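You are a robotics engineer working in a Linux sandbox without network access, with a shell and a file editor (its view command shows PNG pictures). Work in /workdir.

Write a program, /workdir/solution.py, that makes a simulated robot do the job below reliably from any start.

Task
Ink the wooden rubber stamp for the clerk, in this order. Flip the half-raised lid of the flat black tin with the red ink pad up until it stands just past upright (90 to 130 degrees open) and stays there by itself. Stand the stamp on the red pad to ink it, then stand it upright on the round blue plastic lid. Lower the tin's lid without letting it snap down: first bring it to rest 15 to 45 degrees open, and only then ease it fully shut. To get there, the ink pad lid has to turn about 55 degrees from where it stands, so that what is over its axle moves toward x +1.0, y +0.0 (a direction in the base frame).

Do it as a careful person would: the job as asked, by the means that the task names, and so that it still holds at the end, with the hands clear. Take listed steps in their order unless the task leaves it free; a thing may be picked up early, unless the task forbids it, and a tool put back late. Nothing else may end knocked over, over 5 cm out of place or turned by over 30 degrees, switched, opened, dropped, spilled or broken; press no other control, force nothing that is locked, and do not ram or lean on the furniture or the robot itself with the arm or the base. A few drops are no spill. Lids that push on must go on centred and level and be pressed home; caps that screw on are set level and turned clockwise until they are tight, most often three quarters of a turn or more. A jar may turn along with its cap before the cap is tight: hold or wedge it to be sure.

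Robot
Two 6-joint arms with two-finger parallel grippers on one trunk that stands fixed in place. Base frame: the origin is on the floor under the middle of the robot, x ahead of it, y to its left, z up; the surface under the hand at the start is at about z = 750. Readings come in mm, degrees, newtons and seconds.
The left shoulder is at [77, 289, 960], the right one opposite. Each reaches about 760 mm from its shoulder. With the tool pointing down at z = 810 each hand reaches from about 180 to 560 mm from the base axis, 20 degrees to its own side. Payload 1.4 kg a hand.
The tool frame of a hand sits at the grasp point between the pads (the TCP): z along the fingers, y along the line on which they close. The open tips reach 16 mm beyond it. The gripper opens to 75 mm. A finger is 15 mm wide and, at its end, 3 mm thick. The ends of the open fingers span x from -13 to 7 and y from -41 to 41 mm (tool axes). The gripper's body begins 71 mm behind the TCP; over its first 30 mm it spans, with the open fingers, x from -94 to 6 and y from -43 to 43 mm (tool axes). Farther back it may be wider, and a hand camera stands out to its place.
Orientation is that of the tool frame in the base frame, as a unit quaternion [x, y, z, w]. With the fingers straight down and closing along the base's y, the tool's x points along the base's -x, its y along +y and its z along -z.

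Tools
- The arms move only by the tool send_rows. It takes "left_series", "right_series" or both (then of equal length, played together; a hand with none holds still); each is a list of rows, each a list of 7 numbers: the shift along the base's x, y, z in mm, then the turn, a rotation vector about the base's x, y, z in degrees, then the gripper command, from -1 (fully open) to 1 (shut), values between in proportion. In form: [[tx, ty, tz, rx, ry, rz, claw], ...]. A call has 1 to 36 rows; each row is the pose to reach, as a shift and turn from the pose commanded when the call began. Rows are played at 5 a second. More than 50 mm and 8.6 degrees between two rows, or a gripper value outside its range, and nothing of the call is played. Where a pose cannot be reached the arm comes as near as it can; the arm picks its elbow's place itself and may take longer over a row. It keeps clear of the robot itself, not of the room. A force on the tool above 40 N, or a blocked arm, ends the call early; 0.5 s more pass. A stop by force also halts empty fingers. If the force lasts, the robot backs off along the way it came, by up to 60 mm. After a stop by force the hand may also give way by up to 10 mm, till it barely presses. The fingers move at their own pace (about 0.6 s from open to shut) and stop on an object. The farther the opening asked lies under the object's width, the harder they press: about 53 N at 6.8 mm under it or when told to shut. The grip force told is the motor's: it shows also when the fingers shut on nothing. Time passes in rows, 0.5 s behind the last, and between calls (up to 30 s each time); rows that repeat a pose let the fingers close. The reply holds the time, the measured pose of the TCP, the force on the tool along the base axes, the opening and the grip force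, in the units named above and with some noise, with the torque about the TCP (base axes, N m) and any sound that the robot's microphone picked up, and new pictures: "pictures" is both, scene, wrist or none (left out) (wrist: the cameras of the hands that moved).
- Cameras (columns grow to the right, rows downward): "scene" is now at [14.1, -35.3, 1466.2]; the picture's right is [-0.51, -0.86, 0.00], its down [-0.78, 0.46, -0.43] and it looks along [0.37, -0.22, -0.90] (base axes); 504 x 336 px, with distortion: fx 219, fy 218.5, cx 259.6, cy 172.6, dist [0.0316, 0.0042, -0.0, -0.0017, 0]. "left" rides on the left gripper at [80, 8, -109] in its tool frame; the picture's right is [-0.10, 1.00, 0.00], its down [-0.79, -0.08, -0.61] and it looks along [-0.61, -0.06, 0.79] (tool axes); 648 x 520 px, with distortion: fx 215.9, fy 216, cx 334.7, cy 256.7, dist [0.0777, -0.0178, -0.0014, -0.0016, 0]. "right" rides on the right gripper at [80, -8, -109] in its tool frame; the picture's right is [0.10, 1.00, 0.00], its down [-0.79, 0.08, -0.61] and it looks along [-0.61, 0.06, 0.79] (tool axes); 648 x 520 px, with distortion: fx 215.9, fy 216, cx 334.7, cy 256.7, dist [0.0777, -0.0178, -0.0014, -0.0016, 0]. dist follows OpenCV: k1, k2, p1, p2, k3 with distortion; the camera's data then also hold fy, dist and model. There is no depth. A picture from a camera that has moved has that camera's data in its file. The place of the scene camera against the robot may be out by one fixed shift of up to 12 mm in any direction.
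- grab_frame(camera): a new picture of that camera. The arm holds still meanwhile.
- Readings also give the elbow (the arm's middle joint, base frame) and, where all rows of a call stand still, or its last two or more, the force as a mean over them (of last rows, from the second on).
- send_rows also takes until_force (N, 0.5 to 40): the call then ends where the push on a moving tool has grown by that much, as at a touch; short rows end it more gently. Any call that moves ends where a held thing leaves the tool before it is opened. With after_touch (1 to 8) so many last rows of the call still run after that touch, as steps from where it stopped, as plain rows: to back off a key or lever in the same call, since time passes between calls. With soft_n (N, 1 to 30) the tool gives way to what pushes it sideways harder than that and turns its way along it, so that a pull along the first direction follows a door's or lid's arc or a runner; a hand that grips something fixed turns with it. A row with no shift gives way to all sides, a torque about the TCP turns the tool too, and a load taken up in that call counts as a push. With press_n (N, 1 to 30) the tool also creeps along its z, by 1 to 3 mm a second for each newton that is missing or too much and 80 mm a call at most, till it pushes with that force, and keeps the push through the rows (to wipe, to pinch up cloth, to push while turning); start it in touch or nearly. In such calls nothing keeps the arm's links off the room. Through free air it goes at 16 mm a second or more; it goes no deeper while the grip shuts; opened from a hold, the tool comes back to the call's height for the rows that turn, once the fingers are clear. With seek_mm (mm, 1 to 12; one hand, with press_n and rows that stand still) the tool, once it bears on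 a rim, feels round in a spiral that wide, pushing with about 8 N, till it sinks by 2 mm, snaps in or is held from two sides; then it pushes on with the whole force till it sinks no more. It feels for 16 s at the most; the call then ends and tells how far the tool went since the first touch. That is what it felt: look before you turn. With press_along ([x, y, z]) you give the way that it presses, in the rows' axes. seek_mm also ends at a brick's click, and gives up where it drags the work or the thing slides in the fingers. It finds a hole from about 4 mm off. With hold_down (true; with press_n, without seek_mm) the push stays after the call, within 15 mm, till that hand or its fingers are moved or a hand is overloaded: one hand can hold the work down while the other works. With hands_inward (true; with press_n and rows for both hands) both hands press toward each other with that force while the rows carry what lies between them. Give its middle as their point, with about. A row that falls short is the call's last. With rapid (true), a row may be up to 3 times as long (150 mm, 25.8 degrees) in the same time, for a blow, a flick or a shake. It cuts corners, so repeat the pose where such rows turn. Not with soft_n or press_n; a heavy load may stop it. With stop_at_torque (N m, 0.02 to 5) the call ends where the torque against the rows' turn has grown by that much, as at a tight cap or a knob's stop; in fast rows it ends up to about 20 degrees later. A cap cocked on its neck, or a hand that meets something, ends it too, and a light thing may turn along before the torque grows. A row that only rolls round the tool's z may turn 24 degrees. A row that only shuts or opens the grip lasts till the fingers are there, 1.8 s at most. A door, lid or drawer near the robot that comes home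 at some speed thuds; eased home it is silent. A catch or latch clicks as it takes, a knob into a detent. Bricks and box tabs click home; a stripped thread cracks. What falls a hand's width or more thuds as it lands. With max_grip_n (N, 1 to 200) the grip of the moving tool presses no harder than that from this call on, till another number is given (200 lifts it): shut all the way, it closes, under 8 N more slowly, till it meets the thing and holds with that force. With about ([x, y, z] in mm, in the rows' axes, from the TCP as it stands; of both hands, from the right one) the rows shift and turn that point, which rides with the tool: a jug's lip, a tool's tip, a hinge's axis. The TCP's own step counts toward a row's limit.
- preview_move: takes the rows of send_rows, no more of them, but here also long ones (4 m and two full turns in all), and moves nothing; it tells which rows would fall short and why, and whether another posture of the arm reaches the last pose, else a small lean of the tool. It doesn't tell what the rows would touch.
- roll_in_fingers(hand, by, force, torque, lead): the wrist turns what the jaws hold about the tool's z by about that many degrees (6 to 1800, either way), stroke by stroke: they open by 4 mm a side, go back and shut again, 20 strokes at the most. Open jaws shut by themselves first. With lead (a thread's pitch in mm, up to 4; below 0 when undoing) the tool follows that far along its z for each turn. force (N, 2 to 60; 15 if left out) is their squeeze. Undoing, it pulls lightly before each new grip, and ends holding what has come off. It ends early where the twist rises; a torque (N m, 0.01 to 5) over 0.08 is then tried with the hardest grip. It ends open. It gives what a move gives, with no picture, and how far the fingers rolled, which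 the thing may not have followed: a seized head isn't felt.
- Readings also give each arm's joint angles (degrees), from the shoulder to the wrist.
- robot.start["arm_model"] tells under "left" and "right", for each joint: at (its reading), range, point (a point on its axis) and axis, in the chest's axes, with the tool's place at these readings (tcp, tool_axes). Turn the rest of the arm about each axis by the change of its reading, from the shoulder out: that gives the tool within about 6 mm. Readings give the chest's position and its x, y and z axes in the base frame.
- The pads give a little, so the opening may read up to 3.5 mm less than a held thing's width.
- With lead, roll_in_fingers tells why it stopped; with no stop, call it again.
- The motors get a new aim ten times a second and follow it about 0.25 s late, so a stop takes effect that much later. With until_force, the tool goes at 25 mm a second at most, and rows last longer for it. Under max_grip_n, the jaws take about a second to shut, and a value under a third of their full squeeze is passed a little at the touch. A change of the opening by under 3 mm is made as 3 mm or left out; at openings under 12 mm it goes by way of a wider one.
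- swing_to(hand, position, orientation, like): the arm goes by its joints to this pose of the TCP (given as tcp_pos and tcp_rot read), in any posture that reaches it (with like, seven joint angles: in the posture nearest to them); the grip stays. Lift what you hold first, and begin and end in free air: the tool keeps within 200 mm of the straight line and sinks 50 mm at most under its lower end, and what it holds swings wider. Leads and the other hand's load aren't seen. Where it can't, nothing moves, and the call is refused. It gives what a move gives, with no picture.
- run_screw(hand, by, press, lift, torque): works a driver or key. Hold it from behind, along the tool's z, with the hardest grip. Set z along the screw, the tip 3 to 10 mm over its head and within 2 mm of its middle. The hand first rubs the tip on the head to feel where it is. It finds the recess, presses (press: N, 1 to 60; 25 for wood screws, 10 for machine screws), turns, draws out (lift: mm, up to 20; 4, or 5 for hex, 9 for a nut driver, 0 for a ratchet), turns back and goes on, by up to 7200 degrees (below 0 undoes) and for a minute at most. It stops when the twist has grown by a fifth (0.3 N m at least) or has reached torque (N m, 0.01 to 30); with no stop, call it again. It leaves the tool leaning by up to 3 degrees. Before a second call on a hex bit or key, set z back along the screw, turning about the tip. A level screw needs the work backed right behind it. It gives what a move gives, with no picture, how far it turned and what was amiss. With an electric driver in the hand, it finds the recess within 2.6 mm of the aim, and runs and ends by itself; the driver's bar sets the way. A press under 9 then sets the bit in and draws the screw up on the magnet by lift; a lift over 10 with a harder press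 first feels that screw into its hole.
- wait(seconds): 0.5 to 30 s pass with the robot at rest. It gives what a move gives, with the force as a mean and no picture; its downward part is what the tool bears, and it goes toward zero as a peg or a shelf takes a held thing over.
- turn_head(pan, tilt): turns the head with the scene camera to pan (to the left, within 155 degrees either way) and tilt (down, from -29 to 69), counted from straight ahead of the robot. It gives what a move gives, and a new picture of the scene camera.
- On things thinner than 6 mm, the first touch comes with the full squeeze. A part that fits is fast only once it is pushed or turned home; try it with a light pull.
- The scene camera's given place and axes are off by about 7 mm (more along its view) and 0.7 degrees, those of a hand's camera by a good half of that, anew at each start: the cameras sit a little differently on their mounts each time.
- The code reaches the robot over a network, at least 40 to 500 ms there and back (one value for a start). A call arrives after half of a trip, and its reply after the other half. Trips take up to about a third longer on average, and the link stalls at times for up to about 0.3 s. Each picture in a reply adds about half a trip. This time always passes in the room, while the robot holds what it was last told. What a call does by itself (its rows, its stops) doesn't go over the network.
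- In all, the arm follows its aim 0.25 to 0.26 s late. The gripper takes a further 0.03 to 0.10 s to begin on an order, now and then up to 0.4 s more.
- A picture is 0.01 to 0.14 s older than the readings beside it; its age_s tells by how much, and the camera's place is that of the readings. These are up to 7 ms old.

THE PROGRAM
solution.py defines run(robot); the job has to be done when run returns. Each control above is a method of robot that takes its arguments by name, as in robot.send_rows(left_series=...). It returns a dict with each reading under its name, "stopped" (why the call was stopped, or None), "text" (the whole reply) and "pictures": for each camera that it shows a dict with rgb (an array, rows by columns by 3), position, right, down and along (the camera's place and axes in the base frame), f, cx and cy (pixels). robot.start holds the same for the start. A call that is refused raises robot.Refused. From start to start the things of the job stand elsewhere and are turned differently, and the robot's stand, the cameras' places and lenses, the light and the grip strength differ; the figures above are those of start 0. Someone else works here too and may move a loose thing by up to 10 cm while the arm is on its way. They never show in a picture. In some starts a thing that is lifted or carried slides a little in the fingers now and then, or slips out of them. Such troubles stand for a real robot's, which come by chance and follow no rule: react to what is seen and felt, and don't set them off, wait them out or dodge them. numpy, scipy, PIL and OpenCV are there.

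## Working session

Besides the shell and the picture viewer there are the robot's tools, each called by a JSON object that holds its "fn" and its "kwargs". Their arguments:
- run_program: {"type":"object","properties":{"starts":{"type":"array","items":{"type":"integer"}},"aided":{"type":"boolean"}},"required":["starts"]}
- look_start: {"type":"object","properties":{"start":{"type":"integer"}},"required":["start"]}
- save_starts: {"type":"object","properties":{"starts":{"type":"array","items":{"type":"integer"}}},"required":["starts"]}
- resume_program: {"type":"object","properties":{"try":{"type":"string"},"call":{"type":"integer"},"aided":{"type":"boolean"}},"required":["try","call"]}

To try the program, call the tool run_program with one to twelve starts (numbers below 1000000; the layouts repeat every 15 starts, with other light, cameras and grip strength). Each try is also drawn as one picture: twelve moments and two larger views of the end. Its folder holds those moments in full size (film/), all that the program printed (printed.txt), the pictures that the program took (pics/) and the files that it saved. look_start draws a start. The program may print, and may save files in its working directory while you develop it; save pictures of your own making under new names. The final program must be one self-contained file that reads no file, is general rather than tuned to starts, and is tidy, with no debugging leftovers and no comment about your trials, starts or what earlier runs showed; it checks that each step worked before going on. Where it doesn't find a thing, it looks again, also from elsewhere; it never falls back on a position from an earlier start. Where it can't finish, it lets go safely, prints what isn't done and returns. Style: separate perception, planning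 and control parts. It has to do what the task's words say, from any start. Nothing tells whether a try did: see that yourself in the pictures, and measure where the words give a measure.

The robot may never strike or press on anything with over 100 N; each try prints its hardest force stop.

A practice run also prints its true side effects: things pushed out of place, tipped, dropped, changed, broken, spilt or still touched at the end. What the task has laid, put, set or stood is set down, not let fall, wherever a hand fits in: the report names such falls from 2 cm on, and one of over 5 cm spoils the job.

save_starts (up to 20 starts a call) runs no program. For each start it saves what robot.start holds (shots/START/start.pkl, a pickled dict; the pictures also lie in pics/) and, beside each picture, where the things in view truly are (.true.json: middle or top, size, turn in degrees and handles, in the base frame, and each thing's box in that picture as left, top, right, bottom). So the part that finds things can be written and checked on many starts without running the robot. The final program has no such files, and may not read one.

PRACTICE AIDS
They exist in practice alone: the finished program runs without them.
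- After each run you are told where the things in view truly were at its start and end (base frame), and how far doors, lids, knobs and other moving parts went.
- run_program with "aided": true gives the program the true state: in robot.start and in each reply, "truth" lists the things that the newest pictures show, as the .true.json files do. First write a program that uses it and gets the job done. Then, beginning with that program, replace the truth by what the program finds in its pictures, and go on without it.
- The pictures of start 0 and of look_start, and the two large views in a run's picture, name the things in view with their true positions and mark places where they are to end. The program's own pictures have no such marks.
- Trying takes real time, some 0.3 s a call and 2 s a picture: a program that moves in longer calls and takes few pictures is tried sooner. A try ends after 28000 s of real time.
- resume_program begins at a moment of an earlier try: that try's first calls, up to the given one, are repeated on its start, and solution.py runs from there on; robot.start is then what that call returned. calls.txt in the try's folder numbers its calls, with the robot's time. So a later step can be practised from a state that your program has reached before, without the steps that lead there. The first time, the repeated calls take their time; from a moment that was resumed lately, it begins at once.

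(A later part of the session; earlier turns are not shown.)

View /workdir/view/all0.png

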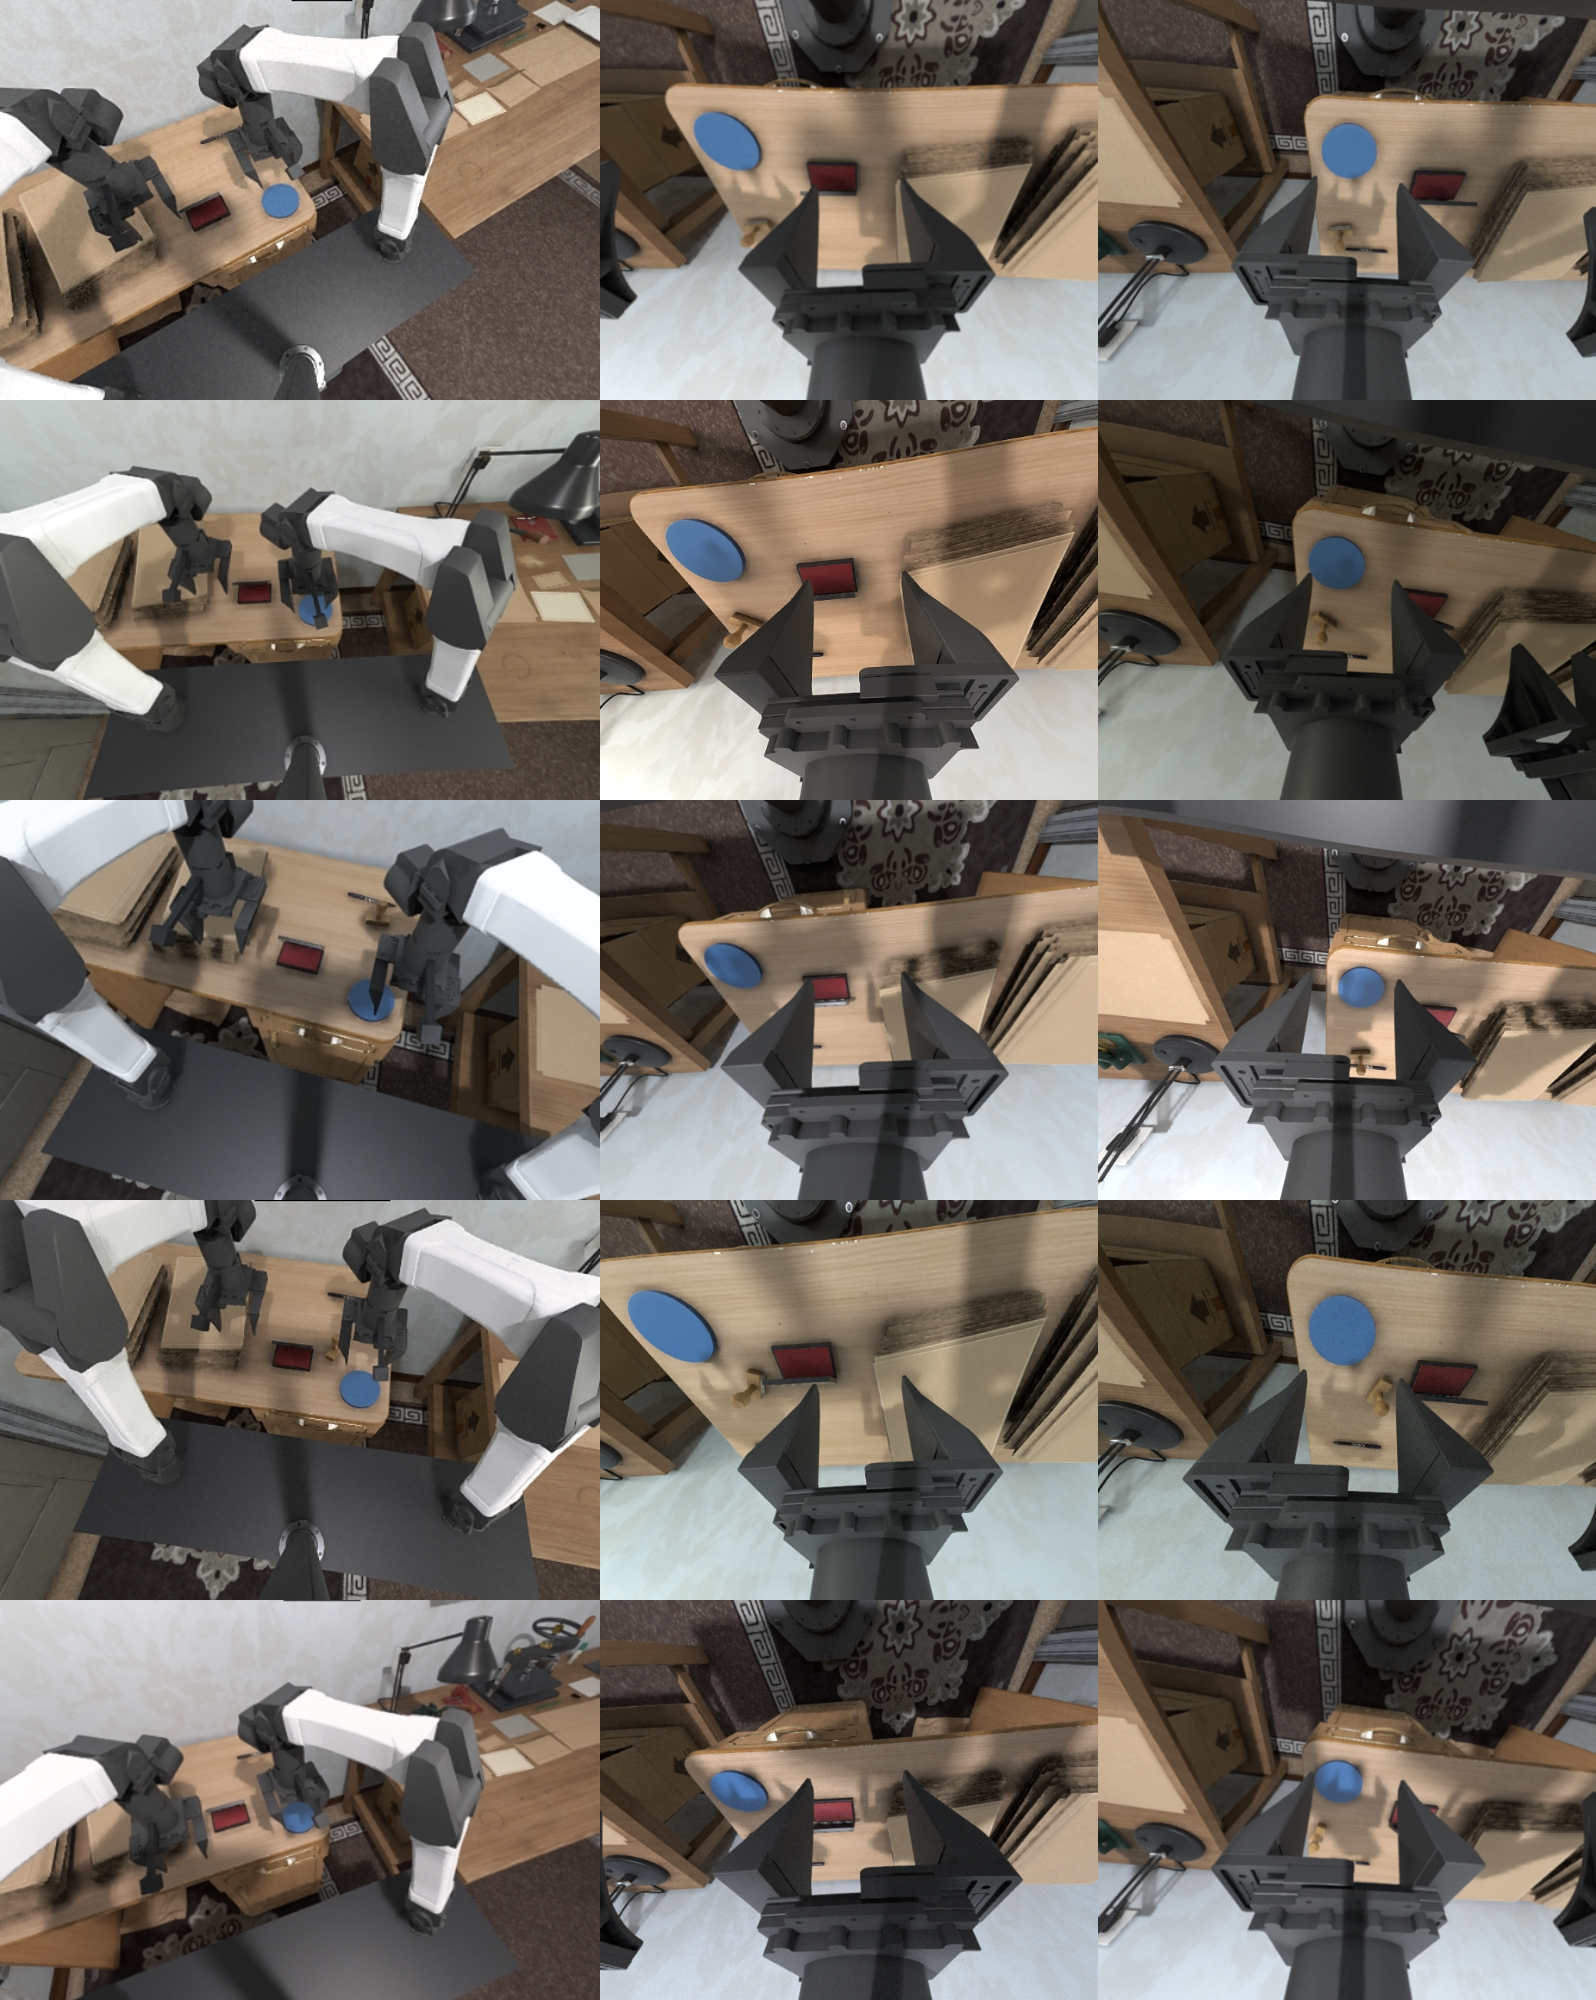

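```bash
cd /workdir; cat > dev/base0.py <<'E'
import pickle, time
import numpy as np, cv2
from scipy.spatial.transform import Rotation as Rot

def unit(v):
    v = np.asarray(v, float); return v / np.linalg.norm(v)

def tool_axes(az, pitch, roll=0.0):
    """az: heading of the fingers, pitch: lean from straight down, roll about the tool's z"""
    down = np.diag([-1.0, 1.0, -1.0])
    return Rot.from_euler('z', az, degrees=True).as_matrix() @ Rot.from_euler('y', -pitch, degrees=True).as_matrix() @ down @ Rot.from_euler('z', roll, degrees=True).as_matrix()

class Kin:
    def __init__(self, start, hand):
        m = start['arm_model'][hand]
        self.idx = [0, 1, 3, 4, 5, 6]
        C = np.array(start['chest axes']).T; c = np.array(start['chest position'])
        self.q0 = np.array(m['at'])[self.idx]
        self.lim = np.array(m['range'])[self.idx]
        self.pt = np.array(m['point'])[self.idx] @ C.T + c
        ax = np.array(m['axis'])[self.idx] @ C.T
        self.ax = ax / np.linalg.norm(ax, axis=1)[:, None]
        self.p0 = C @ np.array(m['tcp']) + c
        self.R0 = Rot.from_matrix(C @ np.array(m['tool_axes']).T).as_matrix()
    def fk(self, q):
        R = np.eye(3); t = np.zeros(3); pts = []; axs = []
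        for i in range(6):
            a = R @ self.ax[i]; p = R @ self.pt[i] + t
            pts.append(p); axs.append(a)
            Q = Rot.from_rotvec(a * np.radians(q[i] - self.q0[i])).as_matrix()
            R = Q @ R; t = Q @ (t - p) + p
        return R @ self.p0 + t, R @ self.R0, np.array(pts), np.array(axs)
    def ik(self, p, R, q=None):
        q = np.array(self.q0 if q is None else q, float)
        for _ in range(60):
            pp, RR, pts, axs = self.fk(q)
            e = np.r_[p - pp, 200 * Rot.from_matrix(R @ RR.T).as_rotvec()]
            if np.linalg.norm(e) < 0.3: break
            J = np.vstack([np.cross(axs, pp - pts).T, 200 * axs.T])
            dq = np.degrees(np.linalg.solve(J.T @ J + 100 * np.eye(6), J.T @ e))
            dq *= min(1, 20 / np.abs(dq).max())
            q = np.clip(q + dq, self.lim[:, 0], self.lim[:, 1])
        return q, np.linalg.norm(e)

class Bot:
    def __init__(self, robot):
        self.r = robot; self.last = robot.start; self.claw = {'left': -1.0, 'right': -1.0}; self.log = []
    def pose(self, h):
        return np.array(self.last[h + '_tcp_pos']), Rot.from_quat(self.last[h + '_tcp_rot']).as_matrix()
    def note(self, rep, tag):
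        self.last = {**self.last, **{k: v for k, v in rep.items() if v is not None}}
        self.log.append((tag, rep)); return rep
    def rows(self, h, rows, tag='', **kw):
        kw.setdefault('pictures', 'none')
        rep = self.r.send_rows(**{h + '_series': [list(map(float, r)) for r in rows]}, **kw)
        return self.note(rep, tag)
    def move(self, h, p, R=None, step=30, turn=6, claw=None, hold=1, tag='', **kw):
        p0, R0 = self.pose(h)
        if claw is not None: self.claw[h] = claw
        d = np.asarray(p, float) - p0
        w = np.zeros(3) if R is None else np.degrees(Rot.from_matrix(R @ R0.T).as_rotvec())
        n = int(min(36 - hold, max(1, np.ceil(np.linalg.norm(d) / step), np.ceil(np.linalg.norm(w) / turn))))
        rows = [np.r_[d * k / n, w * k / n, self.claw[h]] for k in range(1, n + 1)]
        rep = self.rows(h, rows + [rows[-1]] * hold, tag, **kw)
        p1, R1 = self.pose(h)
        print(tag, 'err', np.round(p1 - p, 1), np.round(np.degrees(Rot.from_matrix(R1 @ (R if R is not None else R0).T).as_rotvec()), 1), 'F', rep[h + '_ft_force'], 'q', rep[h + '_joint angles'], rep['stopped'])
        return rep
    def grab(self, cam, tag=''):
        return self.note(self.r.grab_frame(camera=cam), tag)
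    def save(self):
        pickle.dump([('start', self.r.start)] + self.log, open('log.pkl', 'wb'))
def things(rep):
    t = rep.get('truth') or []
    if isinstance(t, dict): t = t['things']
    return {x['name']: x for x in t}
E
cat > dev/e1.py <<'E'
def run(robot):
    b = Bot(robot)
    T = things(robot.start)
    print(type(robot.start['truth']), list(T))
    tin = np.array(T['ink pad']['centre']); st = np.array(T['rubber stamp']['centre'])
    b.move('left', [280, 330, 1000], tag='leftaway')
    r = b.note(robot.turn_head(pan=0, tilt=60), 'head'); print(r['text'])
    for i, (p, az, pitch) in enumerate([(tin + [-40, 0, 130], 0, 0), (tin + [-60, 0, 80], 0, 20), (tin + [-10, -90, 100], 70, 30), (tin + [-60, -60, 70], 40, 30),
                                        (st + [-60, -20, 80], 20, 20), (st + [-50, -10, 40], 10, 40), (st + [-25, -5, 30], 10, 45)]):
        if i == 4: b.move('right', b.pose('right')[0] + [0, -40, 60], tag='up')
        b.move('right', p, tool_axes(az, pitch), tag=f'v{i}')
        b.move('right', p, tool_axes(az, pitch), tag=f'v{i}b')
        r = b.grab('right', f'pic{i}')
    print(r['text']); print(r.keys())
    b.grab('scene'); b.grab('left')
    b.save()
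E
cat dev/base0.py dev/e1.py > solution.py
```

```text
(no output)
```

{"fn": "run_program", "kwargs": {"starts": [0], "aided": true}}

```text
start 0: the program ran to its end; ended at 27 s after 26 calls; force stops 0; side effects: none; picture: runs/002_start0/film.png
truly, at the start (base frame, mm): ink pad lid middle [441.0, 50.0, 796.0], turned to 54.9 degrees (shut 0.0, open 180.0); rubber stamp middle [574.0, -168.0, 789.0], turned -83.0 degrees; ink pad middle [420.0, 50.0, 757.0], turned -90.0 degrees; tub lid middle [350.0, -150.0, 755.0], turned -90.0 degrees; stiff large envelope middle [522.0, 300.0, 820.0], turned -82.0 degrees; stiff large envelope middle [524.0, 300.0, 821.0], turned -82.0 degrees; stiff large envelope middle [523.0, 305.0, 824.0], turned -82.0 degrees; large envelope middle [523.0, 307.0, 826.0], its own corners [[355.0, 384.0, 826.0], [389.0, 178.0, 826.0], [691.0, 229.0, 826.0], [656.0, 435.0, 826.0]], 100% lying open; stiff large envelope middle [521.0, 306.0, 823.0], turned -82.0 degrees; stiff large envelope middle [520.0, 304.0, 819.0], turned -82.0 degrees; stiff large envelope middle [521.0, 302.0, 817.0], turned -82.0 degrees; stiff large envelope middle [521.0, 302.0, 816.0], turned -82.0 degrees; large envelope middle [529.0, 305.0, 827.0], its own corners [[361.0, 383.0, 829.0], [396.0, 177.0, 827.0], [697.0, 227.0, 829.0], [663.0, 433.0, 826.0]], 100% lying open; stiff large envelope middle [521.0, 306.0, 815.0], turned -82.0 degrees; stiff large envelope middle [521.0, 306.0, 813.0], turned -82.0 degrees; stiff large envelope middle [517.0, 313.0, 809.0], turned -82.0 degrees
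truly, at the end (base frame, mm): ink pad lid middle [441.0, 50.0, 796.0], turned to 54.9 degrees (shut 0.0, open 180.0); rubber stamp middle [574.0, -168.0, 789.0], turned -83.0 degrees; ink pad middle [420.0, 50.0, 757.0], turned -90.0 degrees; tub lid middle [350.0, -150.0, 755.0], turned -90.0 degrees; ballpoint pen middle [664.0, -100.0, 755.0], turned -4.0 degrees; pen cap middle [666.0, -43.0, 756.0], turned -4.0 degrees; desk drawer middle [431.0, -33.0, 613.0], slid to 21.0 (shut 0.0, open 320.0); large envelope middle [523.0, 307.0, 826.0], its own corners [[355.0, 384.0, 826.0], [389.0, 178.0, 826.0], [691.0, 229.0, 826.0], [656.0, 435.0, 826.0]], 100% lying open; stiff large envelope middle [521.0, 306.0, 823.0], turned -82.0 degrees; stiff large envelope middle [523.0, 305.0, 824.0], turned -82.0 degrees; stiff large envelope middle [520.0, 304.0, 819.0], turned -82.0 degrees; stiff large envelope middle [522.0, 300.0, 820.0], turned -82.0 degrees; stiff large envelope middle [524.0, 300.0, 821.0], turned -82.0 degrees; stiff large envelope middle [521.0, 302.0, 817.0], turned -82.0 degrees; stiff large envelope middle [521.0, 302.0, 816.0], turned -82.0 degrees; stiff large envelope middle [517.0, 313.0, 809.0], turned -82.0 degrees
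truly, parts that move: ink pad lid turns from 0 (shut) to 180 (open) degrees: 54.9 at the start, 54.9 to 54.9 on the way, 54.9 at the end; desk drawer slides from 0 (shut) to 320 (open) mm: 21 at the start, 21 to 21 on the way, 21 at the end
0.2 0.  0.2] F [2.8, 0.2, 0.9] q [-6.6, -0.9, 0.0, 101.3, 79.6, 89.7, -6.5] None
time_s: 3.8
left_tcp_pos: [282.1, 329.9, 998.3]
left_tcp_rot: [-0.001, 1.0, -0.003, 0.0]
left_ft_force: [2.8, 0.2, 0.7]
left_moment: [0.02, -0.07, 0.03]
left_grip_width: 75.0
left_grip_force: 0.0
left_joint angles: [-6.6, -0.9, 0.0, 101.3, 79.6, 89.7, -6.5]
left_elbow: [76.0, 302.0, 1224.0]
right_tcp_pos: [304.7, -135.9, 969.8]
right_tcp_rot: [0.0, 1.0, 0.004, 0.002]
right_ft_force: [-0.2, -0.6, -0.3]
right_moment: [0.0, -0.01, 0.01]
right_grip_width: 75.0
right_grip_force: 0.0
right_joint angles: [29.4, 12.7, 0.0, 92.6, 74.2, 89.6, 29.4]
right_elbow: [128.2, -261.9, 1218.0]
chest position: [0.0, 0.0, 959.7]
chest axes: [[1.0, 0.0, 0.0], [0.0, 1.0, 0.0], [0.0, 0.0, 1.0]]
head pan, tilt: [0.0, 60.0]
v0 err [4.5 3.2 3. ] [ 1.5 -1.1  0.1] F [-6.9, -6.5, -2.5] q [43.7, 63.1, 0.0, 28.7, 86.2, 89.7, 43.6] None
v0b err [-3.1 -3.6 -8.4] [-0.8  0.9 -0.3] F [4.7, 2.8, 0.8] q [43.8, 63.4, 0.0, 31.3, 86.5, 89.9, 44.1] None
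v1 err [-2.4 -1.2  0.4] [-1.5  1.2 -0.1] F [3.2, 4.2, -1.0] q [51.1, 42.6, 0.0, 78.0, 48.4, 105.5, 49.4] None
v1b err [-0.9  0.4 -0.1] [ 0.2 -0.1 -0.2] F [2.6, 3.7, -0.6] q [51.0, 41.1, 0.0, 80.9, 44.8, 105.5, 49.4] None
v2 err [-0.5 -0.1 -2.2] [0.3 0.9 0.3] F [-1.1, 0.5, -2.2] q [32.8, 27.4, 0.0, 101.2, 27.3, 71.6, -33.3] None
v2b err [-0.2  1.4  1.4] [0.3 0.3 0.4] F [2.7, 0.6, 0.4] q [33.0, 26.9, 0.0, 101.1, 27.3, 71.8, -33.3] None
v3 err [ 2.2 -2.3  1.8] [-0.5 -0.4 -0.1] F [2.8, 1.8, -0.5] q [44.4, 24.0, 0.0, 114.1, 12.0, 92.8, 3.5] None
v3b err [ 0.8 -0.1  1.7] [-0.2 -0.3 -0.1] F [2.1, 1.9, 0.3] q [44.5, 24.0, 0.0, 114.2, 11.8, 92.5, 3.9] None
up err [ 0.   4.  -0.7] [ 0.5 -0.2 -0.1] F [0.8, -0.6, -1.4] q [40.3, 12.7, 0.0, 114.5, 22.3, 90.3, 0.4] None
v4 err [-0.3  0.1  6.8] [ 0.2 -0.9  0.1] F [-5.7, -1.0, -1.1] q [13.6, 36.5, 0.0, 80.1, 42.6, 87.7, -6.1] None
v4b err [-0.1  0.  -0.4] [-0.   0.5  0.1] F [-4.0, -0.5, -0.2] q [13.6, 38.1, 0.0, 79.0, 43.4, 87.7, -6.1] None
v5 err [-1.1 -3.  -9. ] [-0.3  1.4 -0.2] F [4.6, 1.0, -1.5] q [15.2, 31.8, 0.0, 108.2, 1.5, 93.4, 4.1] None
v5b err [ 0.9 -0.3  1. ] [ 0.1 -0.   0.1] F [3.4, 0.8, -1.4] q [15.5, 30.4, 0.0, 108.4, 1.3, 93.5, 4.2] None
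v6 err [-1.2  0.7  8.3] [ 0.3 -0.7 -0.1] F [-1.4, -0.7, 0.2] q [15.6, 33.0, 0.0, 108.6, -7.2, 93.9, 4.1] None
v6b err [-1.5  0.1 -2.2] [ 0.   0.1 -0.2] F [-3.5, -0.6, 1.6] q [15.5, 34.6, 0.0, 108.3, -7.7, 93.9, 4.0] None
taken
dict_keys(['stopped', 'text', 'taken', 'truth', 'pictures'])
```

```bash
cd /workdir; ls runs/002_start0 runs/002_start0/*/; cat runs/002_start0/calls.txt | head -30; cat > dev/mont.py <<'E'
import sys,cv2,numpy as np
def mont(ims,cols,out):
    h=max(i.shape[0] for i in ims); w=max(i.shape[1] for i in ims)
    rows=(len(ims)+cols-1)//cols
    M=np.zeros((rows*h,cols*w,3),np.uint8)
    for k,i in enumerate(ims): M[k//cols*h:k//cols*h+i.shape[0],k%cols*w:k%cols*w+i.shape[1]]=i
    cv2.imwrite(out,M)
if __name__=='__main__':
    mont([cv2.imread(f) for f in sys.argv[3:]],int(sys.argv[2]),sys.argv[1])
E
python3 dev/mont.py view/m.png 3 $(ls runs/002_start0/pics/*right.png | tail -7) $(ls runs/002_start0/pics/*scene.png | tail -2)
```

```text
runs/002_start0:
calls.txt
film
film.png
log.pkl
pics
printed.txt
solution.py

runs/002_start0/film/:
00_0s.png
01_4s.png
02_4s.png
03_9s.png
04_14s.png
05_14s.png
06_21s.png
07_21s.png
08_27s.png
09_27s.png
10_27s.png
11_27s.png

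runs/002_start0/pics/:
000_left.json
000_left.png
000_right.json
000_right.png
000_scene.json
000_scene.png
002_scene.json
002_scene.png
005_right.json
005_right.png
009_right.json
009_right.png
013_right.json
013_right.png
016_right.json
016_right.png
021_right.json
021_right.png
024_right.json
024_right.png
028_right.json
028_right.png
029_scene.json
029_scene.png
030_left.json
030_left.png
1 2.4 s send_rows
2 3.8 s turn_head
3 6.3 s send_rows
4 7.3 s send_rows
5 7.3 s grab_frame
6 9.0 s send_rows
7 10.0 s send_rows
8 10.1 s grab_frame
9 13.3 s send_rows
10 14.3 s send_rows
11 14.4 s grab_frame
12 16.4 s send_rows
13 17.4 s send_rows
14 17.5 s grab_frame
15 18.9 s send_rows
16 21.1 s send_rows
17 22.1 s send_rows
18 22.2 s grab_frame
19 23.9 s send_rows
20 24.9 s send_rows
21 24.9 s grab_frame
22 26.0 s send_rows
23 27.0 s send_rows
24 27.1 s grab_frame
25 27.2 s grab_frame
26 27.3 s grab_frame
```

View /workdir/view/m.png

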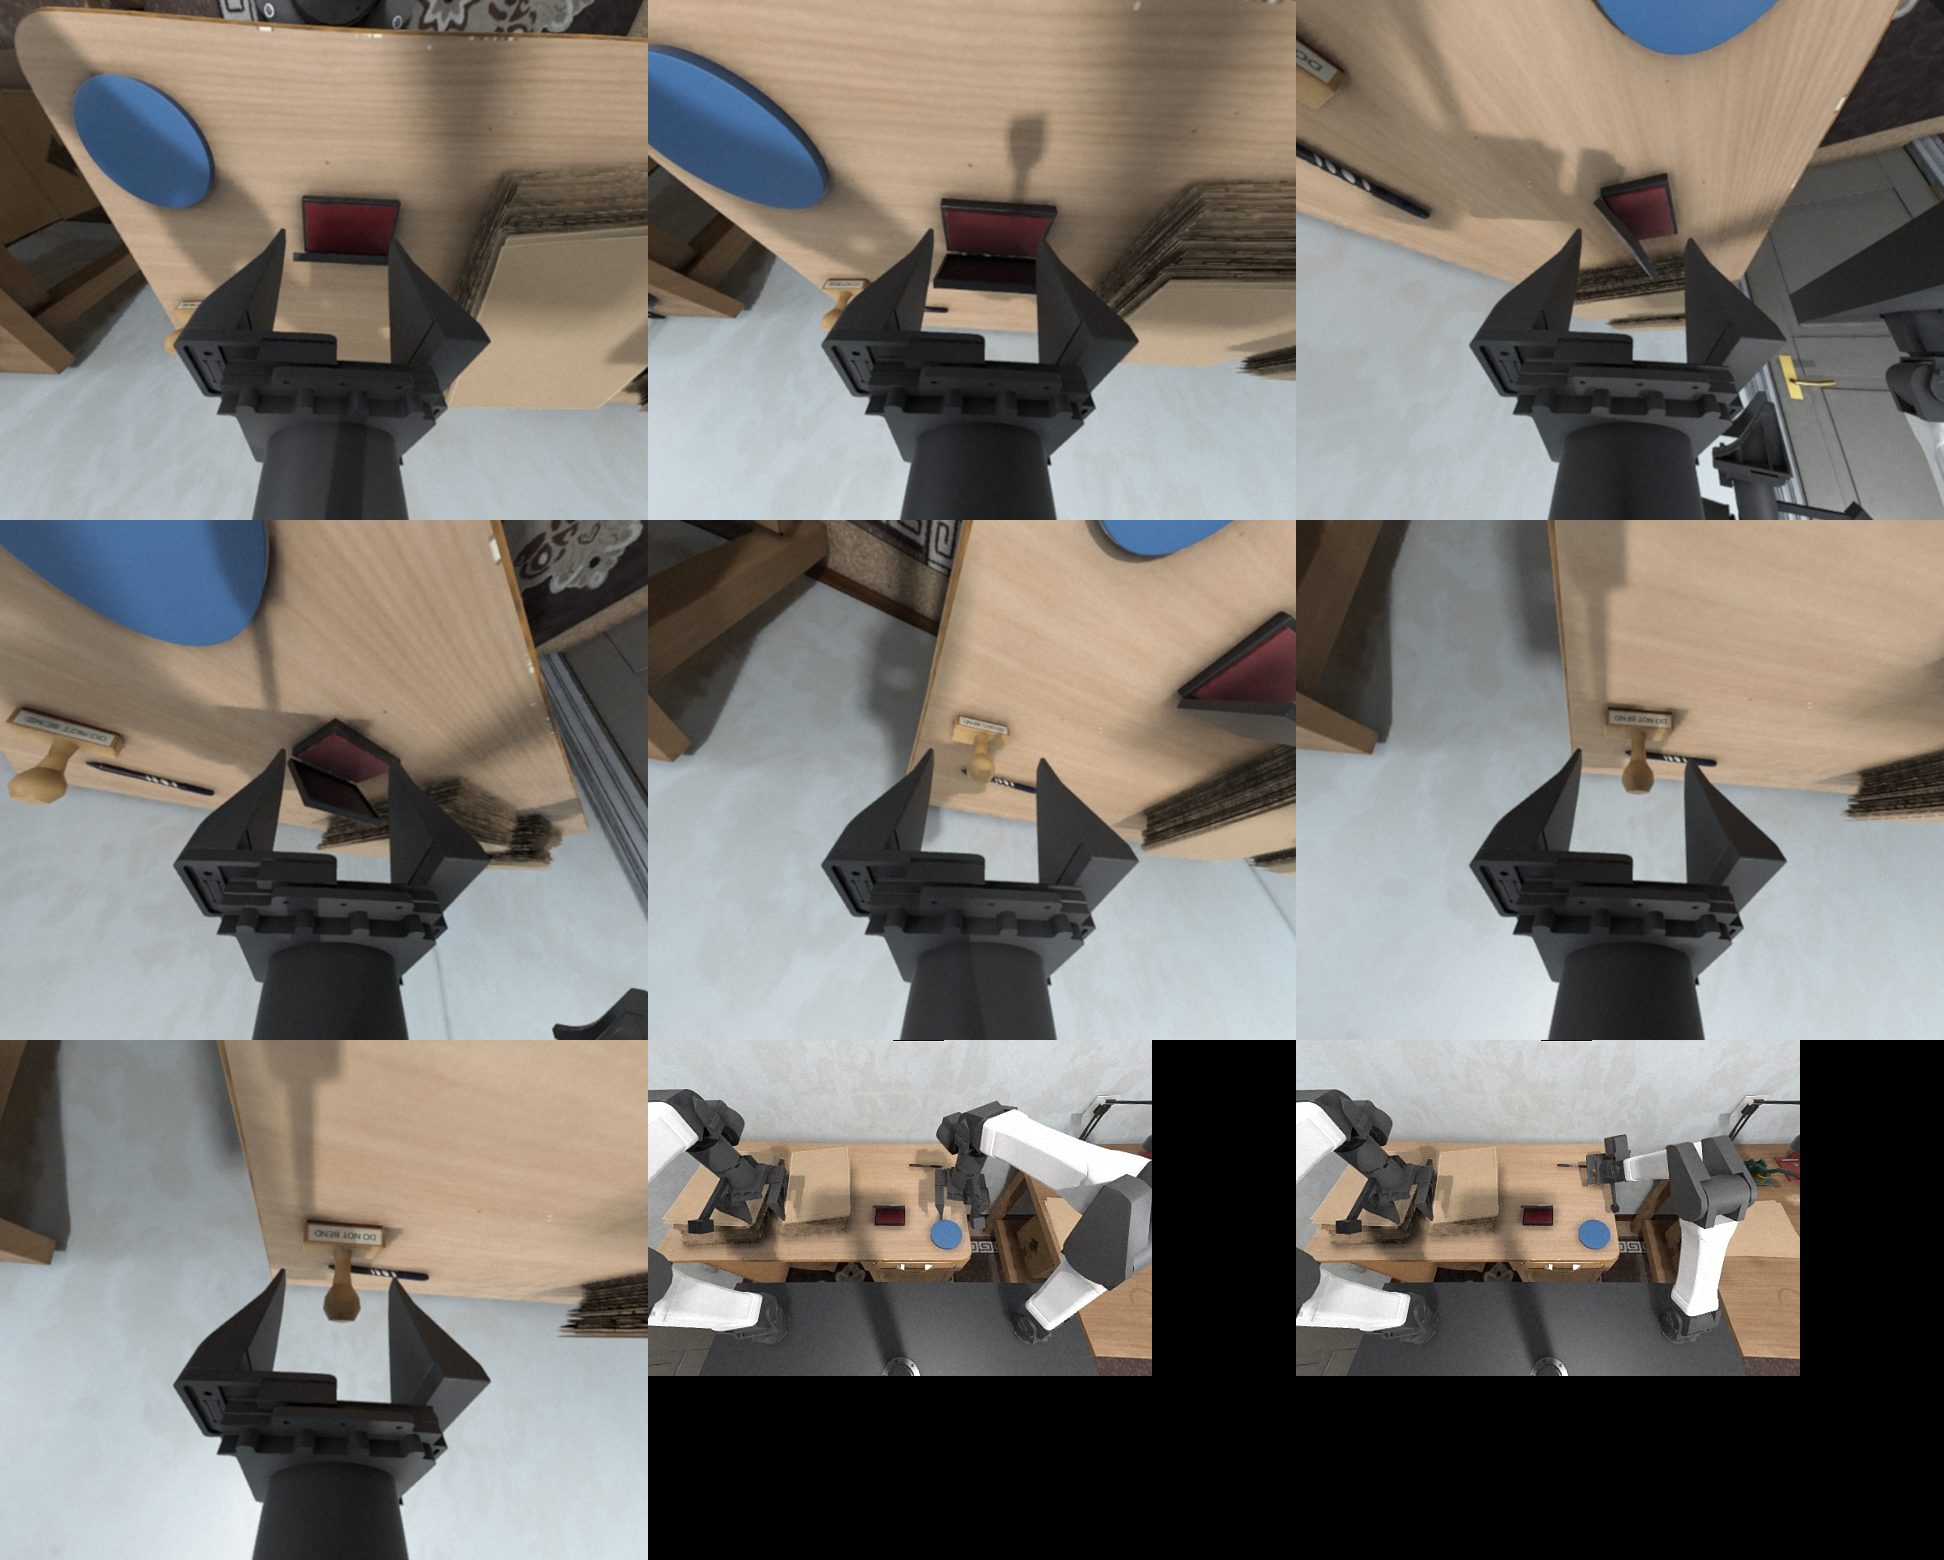

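```bash
cd /workdir; cat > dev/e1v.py <<'E'
import pickle,numpy as np,cv2,sys
sys.path.insert(0,'dev')
from mont import mont
L=pickle.load(open('runs/002_start0/log.pkl','rb'))
P={t:r['pictures']['right'] for t,r in L if t.startswith('pic')}
print(L[5][1]['taken'] if 'taken' in L[5][1] else '')
def crop(t,cx,cy,h,s): return cv2.resize(P[t]['rgb'][max(0,cy-h):cy+h,max(0,cx-h):cx+h,::-1],None,fx=s,fy=s,interpolation=cv2.INTER_CUBIC)
g=lambda im:(255*(im/255.)**0.6).astype(np.uint8)
mont([crop('pic6',343,232,75,4),crop('pic3',75,235,75,4),crop('pic4',335,230,50,6),g(crop('pic1',347,245,75,4)),g(crop('pic2',345,225,60,5)),g(crop('pic3',345,250,60,5))],3,'view/m.png')
E
python3 dev/e1v.py
```

```text
(no output)
```

View /workdir/view/m.png

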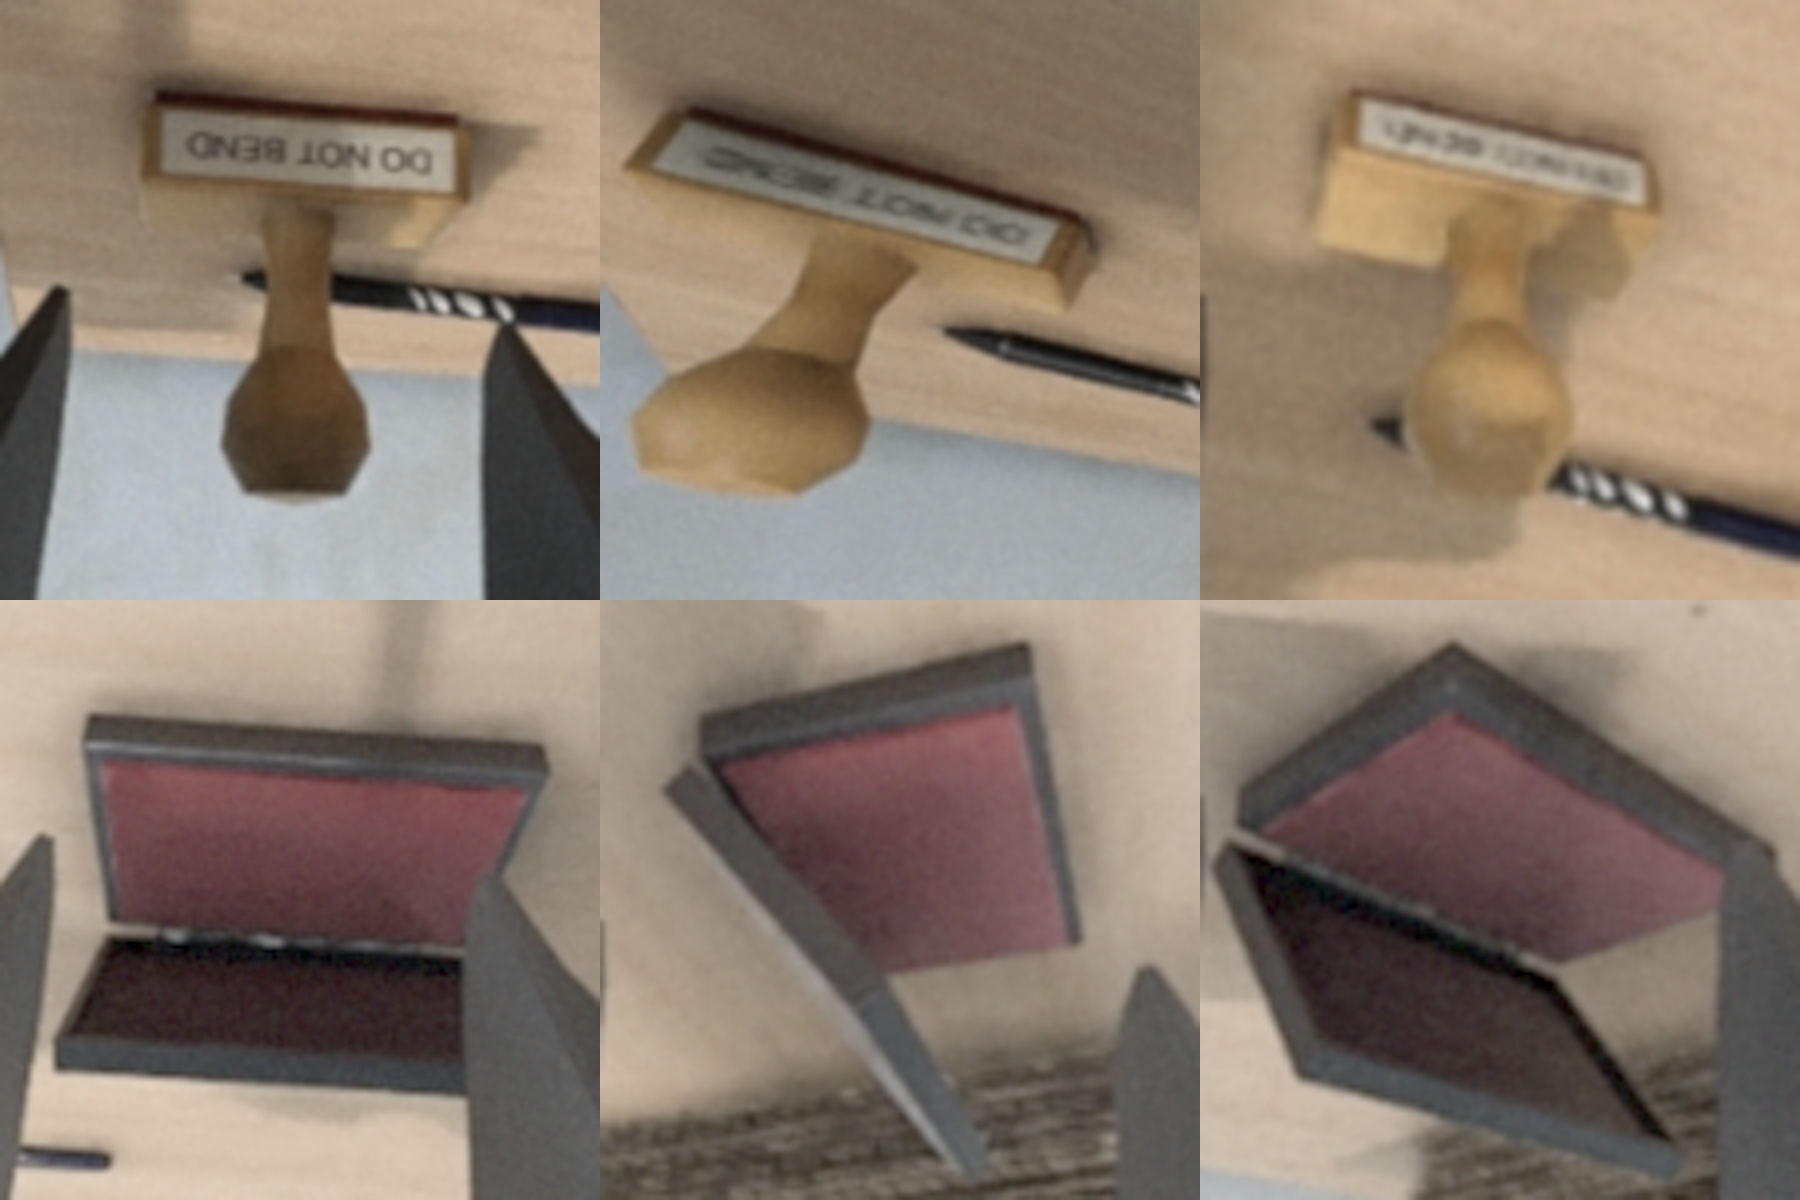

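View /workdir/runs/002_start0/film.png

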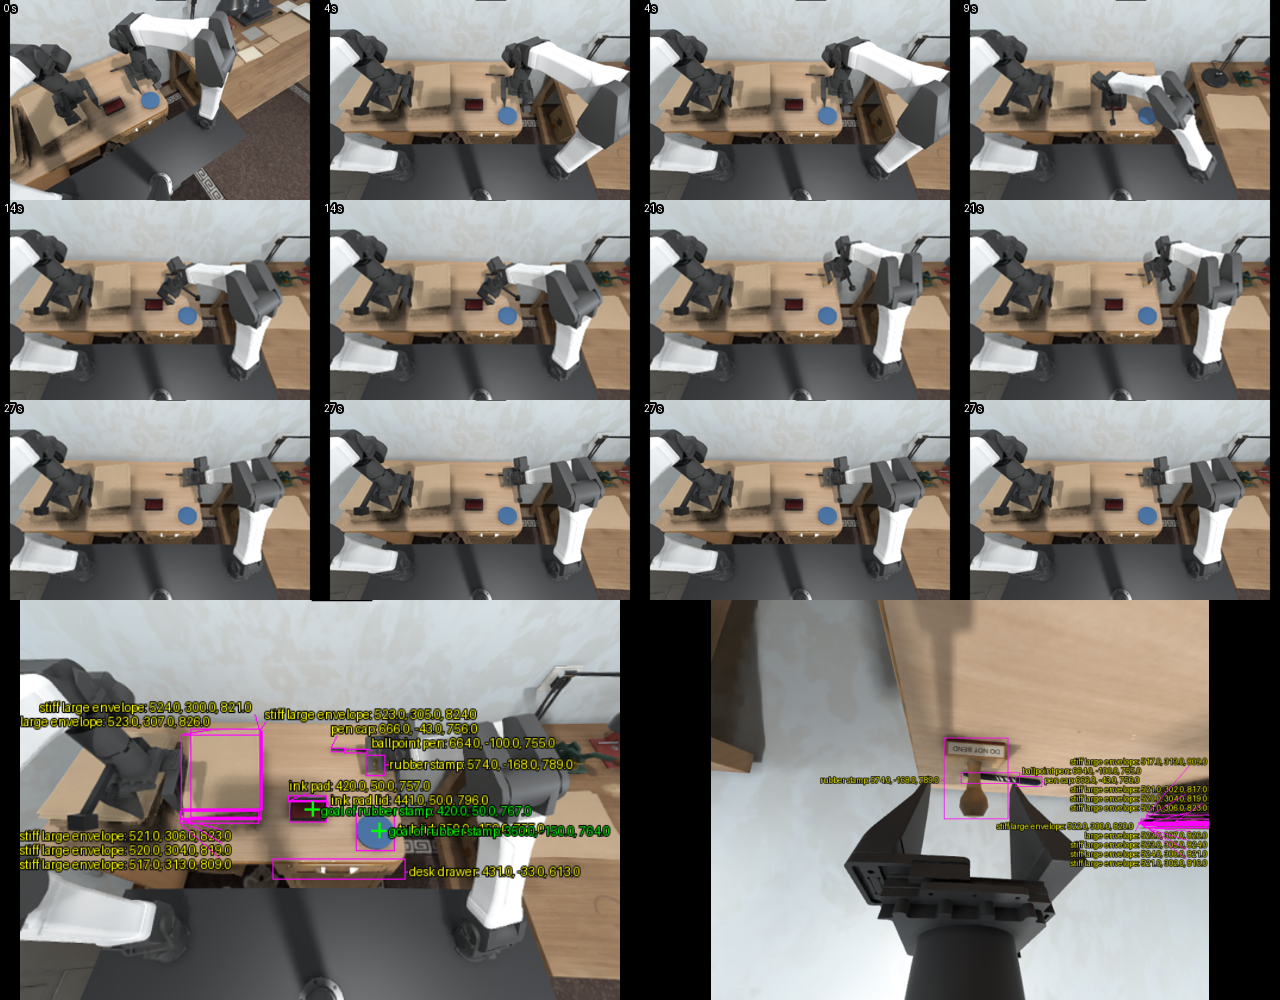

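```bash
cd /workdir; cat > dev/e1w.py <<'E'
import pickle,numpy as np,cv2,sys
sys.path.insert(0,'dev')
from mont import mont
from scipy.spatial.transform import Rotation as Rot
from scipy.optimize import least_squares
L=pickle.load(open('runs/002_start0/log.pkl','rb'))
P={t:r['pictures']['right'] for t,r in L if t.startswith('pic')}
def proj(p,X,dw=(0,0,0),dt=(0,0,0)):
    R=Rot.from_rotvec(np.radians(dw)).as_matrix()@np.array([p['right'],p['down'],p['along']]).T
    c=(np.asarray(X,float)-p['position']-dt)@R
    K=np.array([[p['f'],0,p['cx']],[0,p['fy'],p['cy']],[0,0,1]])
    return cv2.projectPoints(c.reshape(-1,1,3),np.zeros(3),np.zeros(3),K,p['dist'])[0].reshape(-1,2)
def box(c,s,R=np.eye(3)):
    V=np.array([[x,y,z] for x in(-.5,.5) for y in(-.5,.5) for z in(-.5,.5)])*s@R.T+c
    return [(V[i],V[j]) for i in range(8) for j in range(i) if bin(i^j).count('1')==1]
a=np.radians(54.9); Rl=np.array([[-np.cos(a),0,np.sin(a)],[0,1,0],[np.sin(a),0,np.cos(a)]]).T
E=box([420,50,756],[72,110,12])+box(np.array([457,50,762])+Rl@[37,0,4],[72,110,8],Rl)+box([574,-168,762],[64,30,24],Rot.from_euler('z',-83,degrees=True).as_matrix())+[(np.array([574,-168,750]),np.array([574,-168,828]))]
t=np.linspace(0,6.283,40)
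C=np.c_[350+56*np.cos(t),-150+56*np.sin(t),761+0*t]; E+=list(zip(C[:-1],C[1:]))
ims=[]
for k in ['pic0','pic1','pic2','pic3','pic4','pic6']:
    p=P[k]; im=cv2.resize(p['rgb'][:,:,::-1],None,fx=1,fy=1).copy()
    for u,v in E:
        X=np.linspace(u,v,5)
        if ((X-p['position'])@p['along']<0.45*np.linalg.norm(X-p['position'],axis=1)).any(): continue
        cv2.polylines(im,[(proj(p,X)*16).astype(np.int32)],False,(0,255,0),1,cv2.LINE_AA,4)
    ims.append(im[:360])
mont(ims,3,'view/m.png')
E
python3 dev/e1w.py
```

```text
(no output)
```

View /workdir/view/m.png

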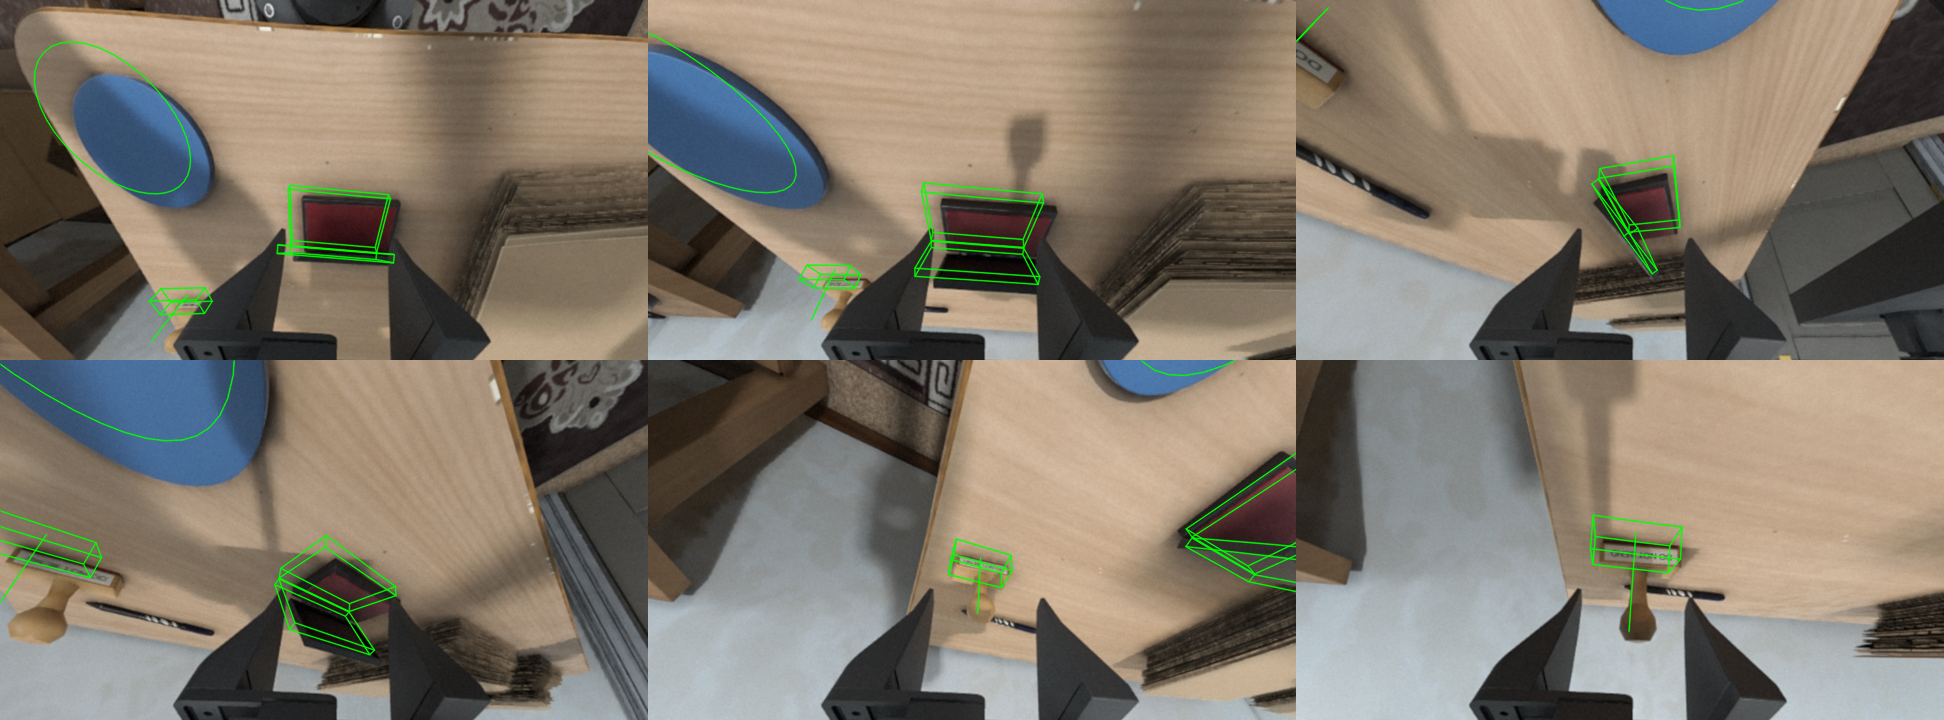

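```bash
cd /workdir; cat > dev/e2.py <<'E'
def run(robot):
    b = Bot(robot)
    T = things(robot.start)
    piv = np.array(T['ink pad lid']['pivot']); h = 'left'
    def rep(r):
        t = things(r)
        print('   lid', t.get('ink pad lid', {}).get('now'), t.get('ink pad', {}).get('centre'), t.get('ink pad', {}).get('yaw'), [l for l in r['text'].split('\n') if 'ound' in l])
    def lp(a, r, n=0):
        a = np.radians(a); return piv + r * np.array([-np.cos(a), 0, np.sin(a)]) + n * np.array([np.sin(a), 0, np.cos(a)])
    b.move('right', [280, -330, 1000], tag='away')
    R = tool_axes(-15, 45); c = R @ [-13, 0, 0]
    b.move(h, lp(55, 73) - c + [-40, 0, 50], R, claw=1, tag='pre')
    rep(b.move(h, lp(55, 73) - c + [-25, 0, 0], R, tag='pre2', pictures='wrist'))
    for a in [55, 65, 75, 85, 95, 105]:
        rep(b.move(h, lp(a, 73) - c, R, step=4, tag=f'open{a}', pictures='wrist'))
    rep(b.move(h, lp(105, 73) - c + [-30, 0, 10], R, step=8, tag='back', pictures='wrist'))
    R = tool_axes(-15, 15); c = R @ [7, 0, 8]
    b.move(h, lp(105, 73) - c + [-20, 0, 60], R, tag='up')
    b.move(h, lp(105, 73) - c + [35, 0, 40], R, tag='over')
    rep(b.move(h, lp(125, 62, 8) - c, R, step=8, tag='behind', pictures='wrist'))
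    for a in [105, 90, 75, 60, 45, 30, 20, 10, 0]:
        if a < 70: c = R @ [0, 0, 16]
        rep(b.move(h, lp(a, 60, 8) - c, R, step=4, tag=f'close{a}', pictures='wrist'))
        if a in (45, 30, 20, 10):
            robot.wait(seconds=3); rep(b.grab('left'))
    rep(b.move(h, lp(0, 60, 60) - c, R, step=10, tag='end', pictures='both'))
    b.save()
E
cat dev/base0.py dev/e2.py > solution.py
```

```text
(no output)
```

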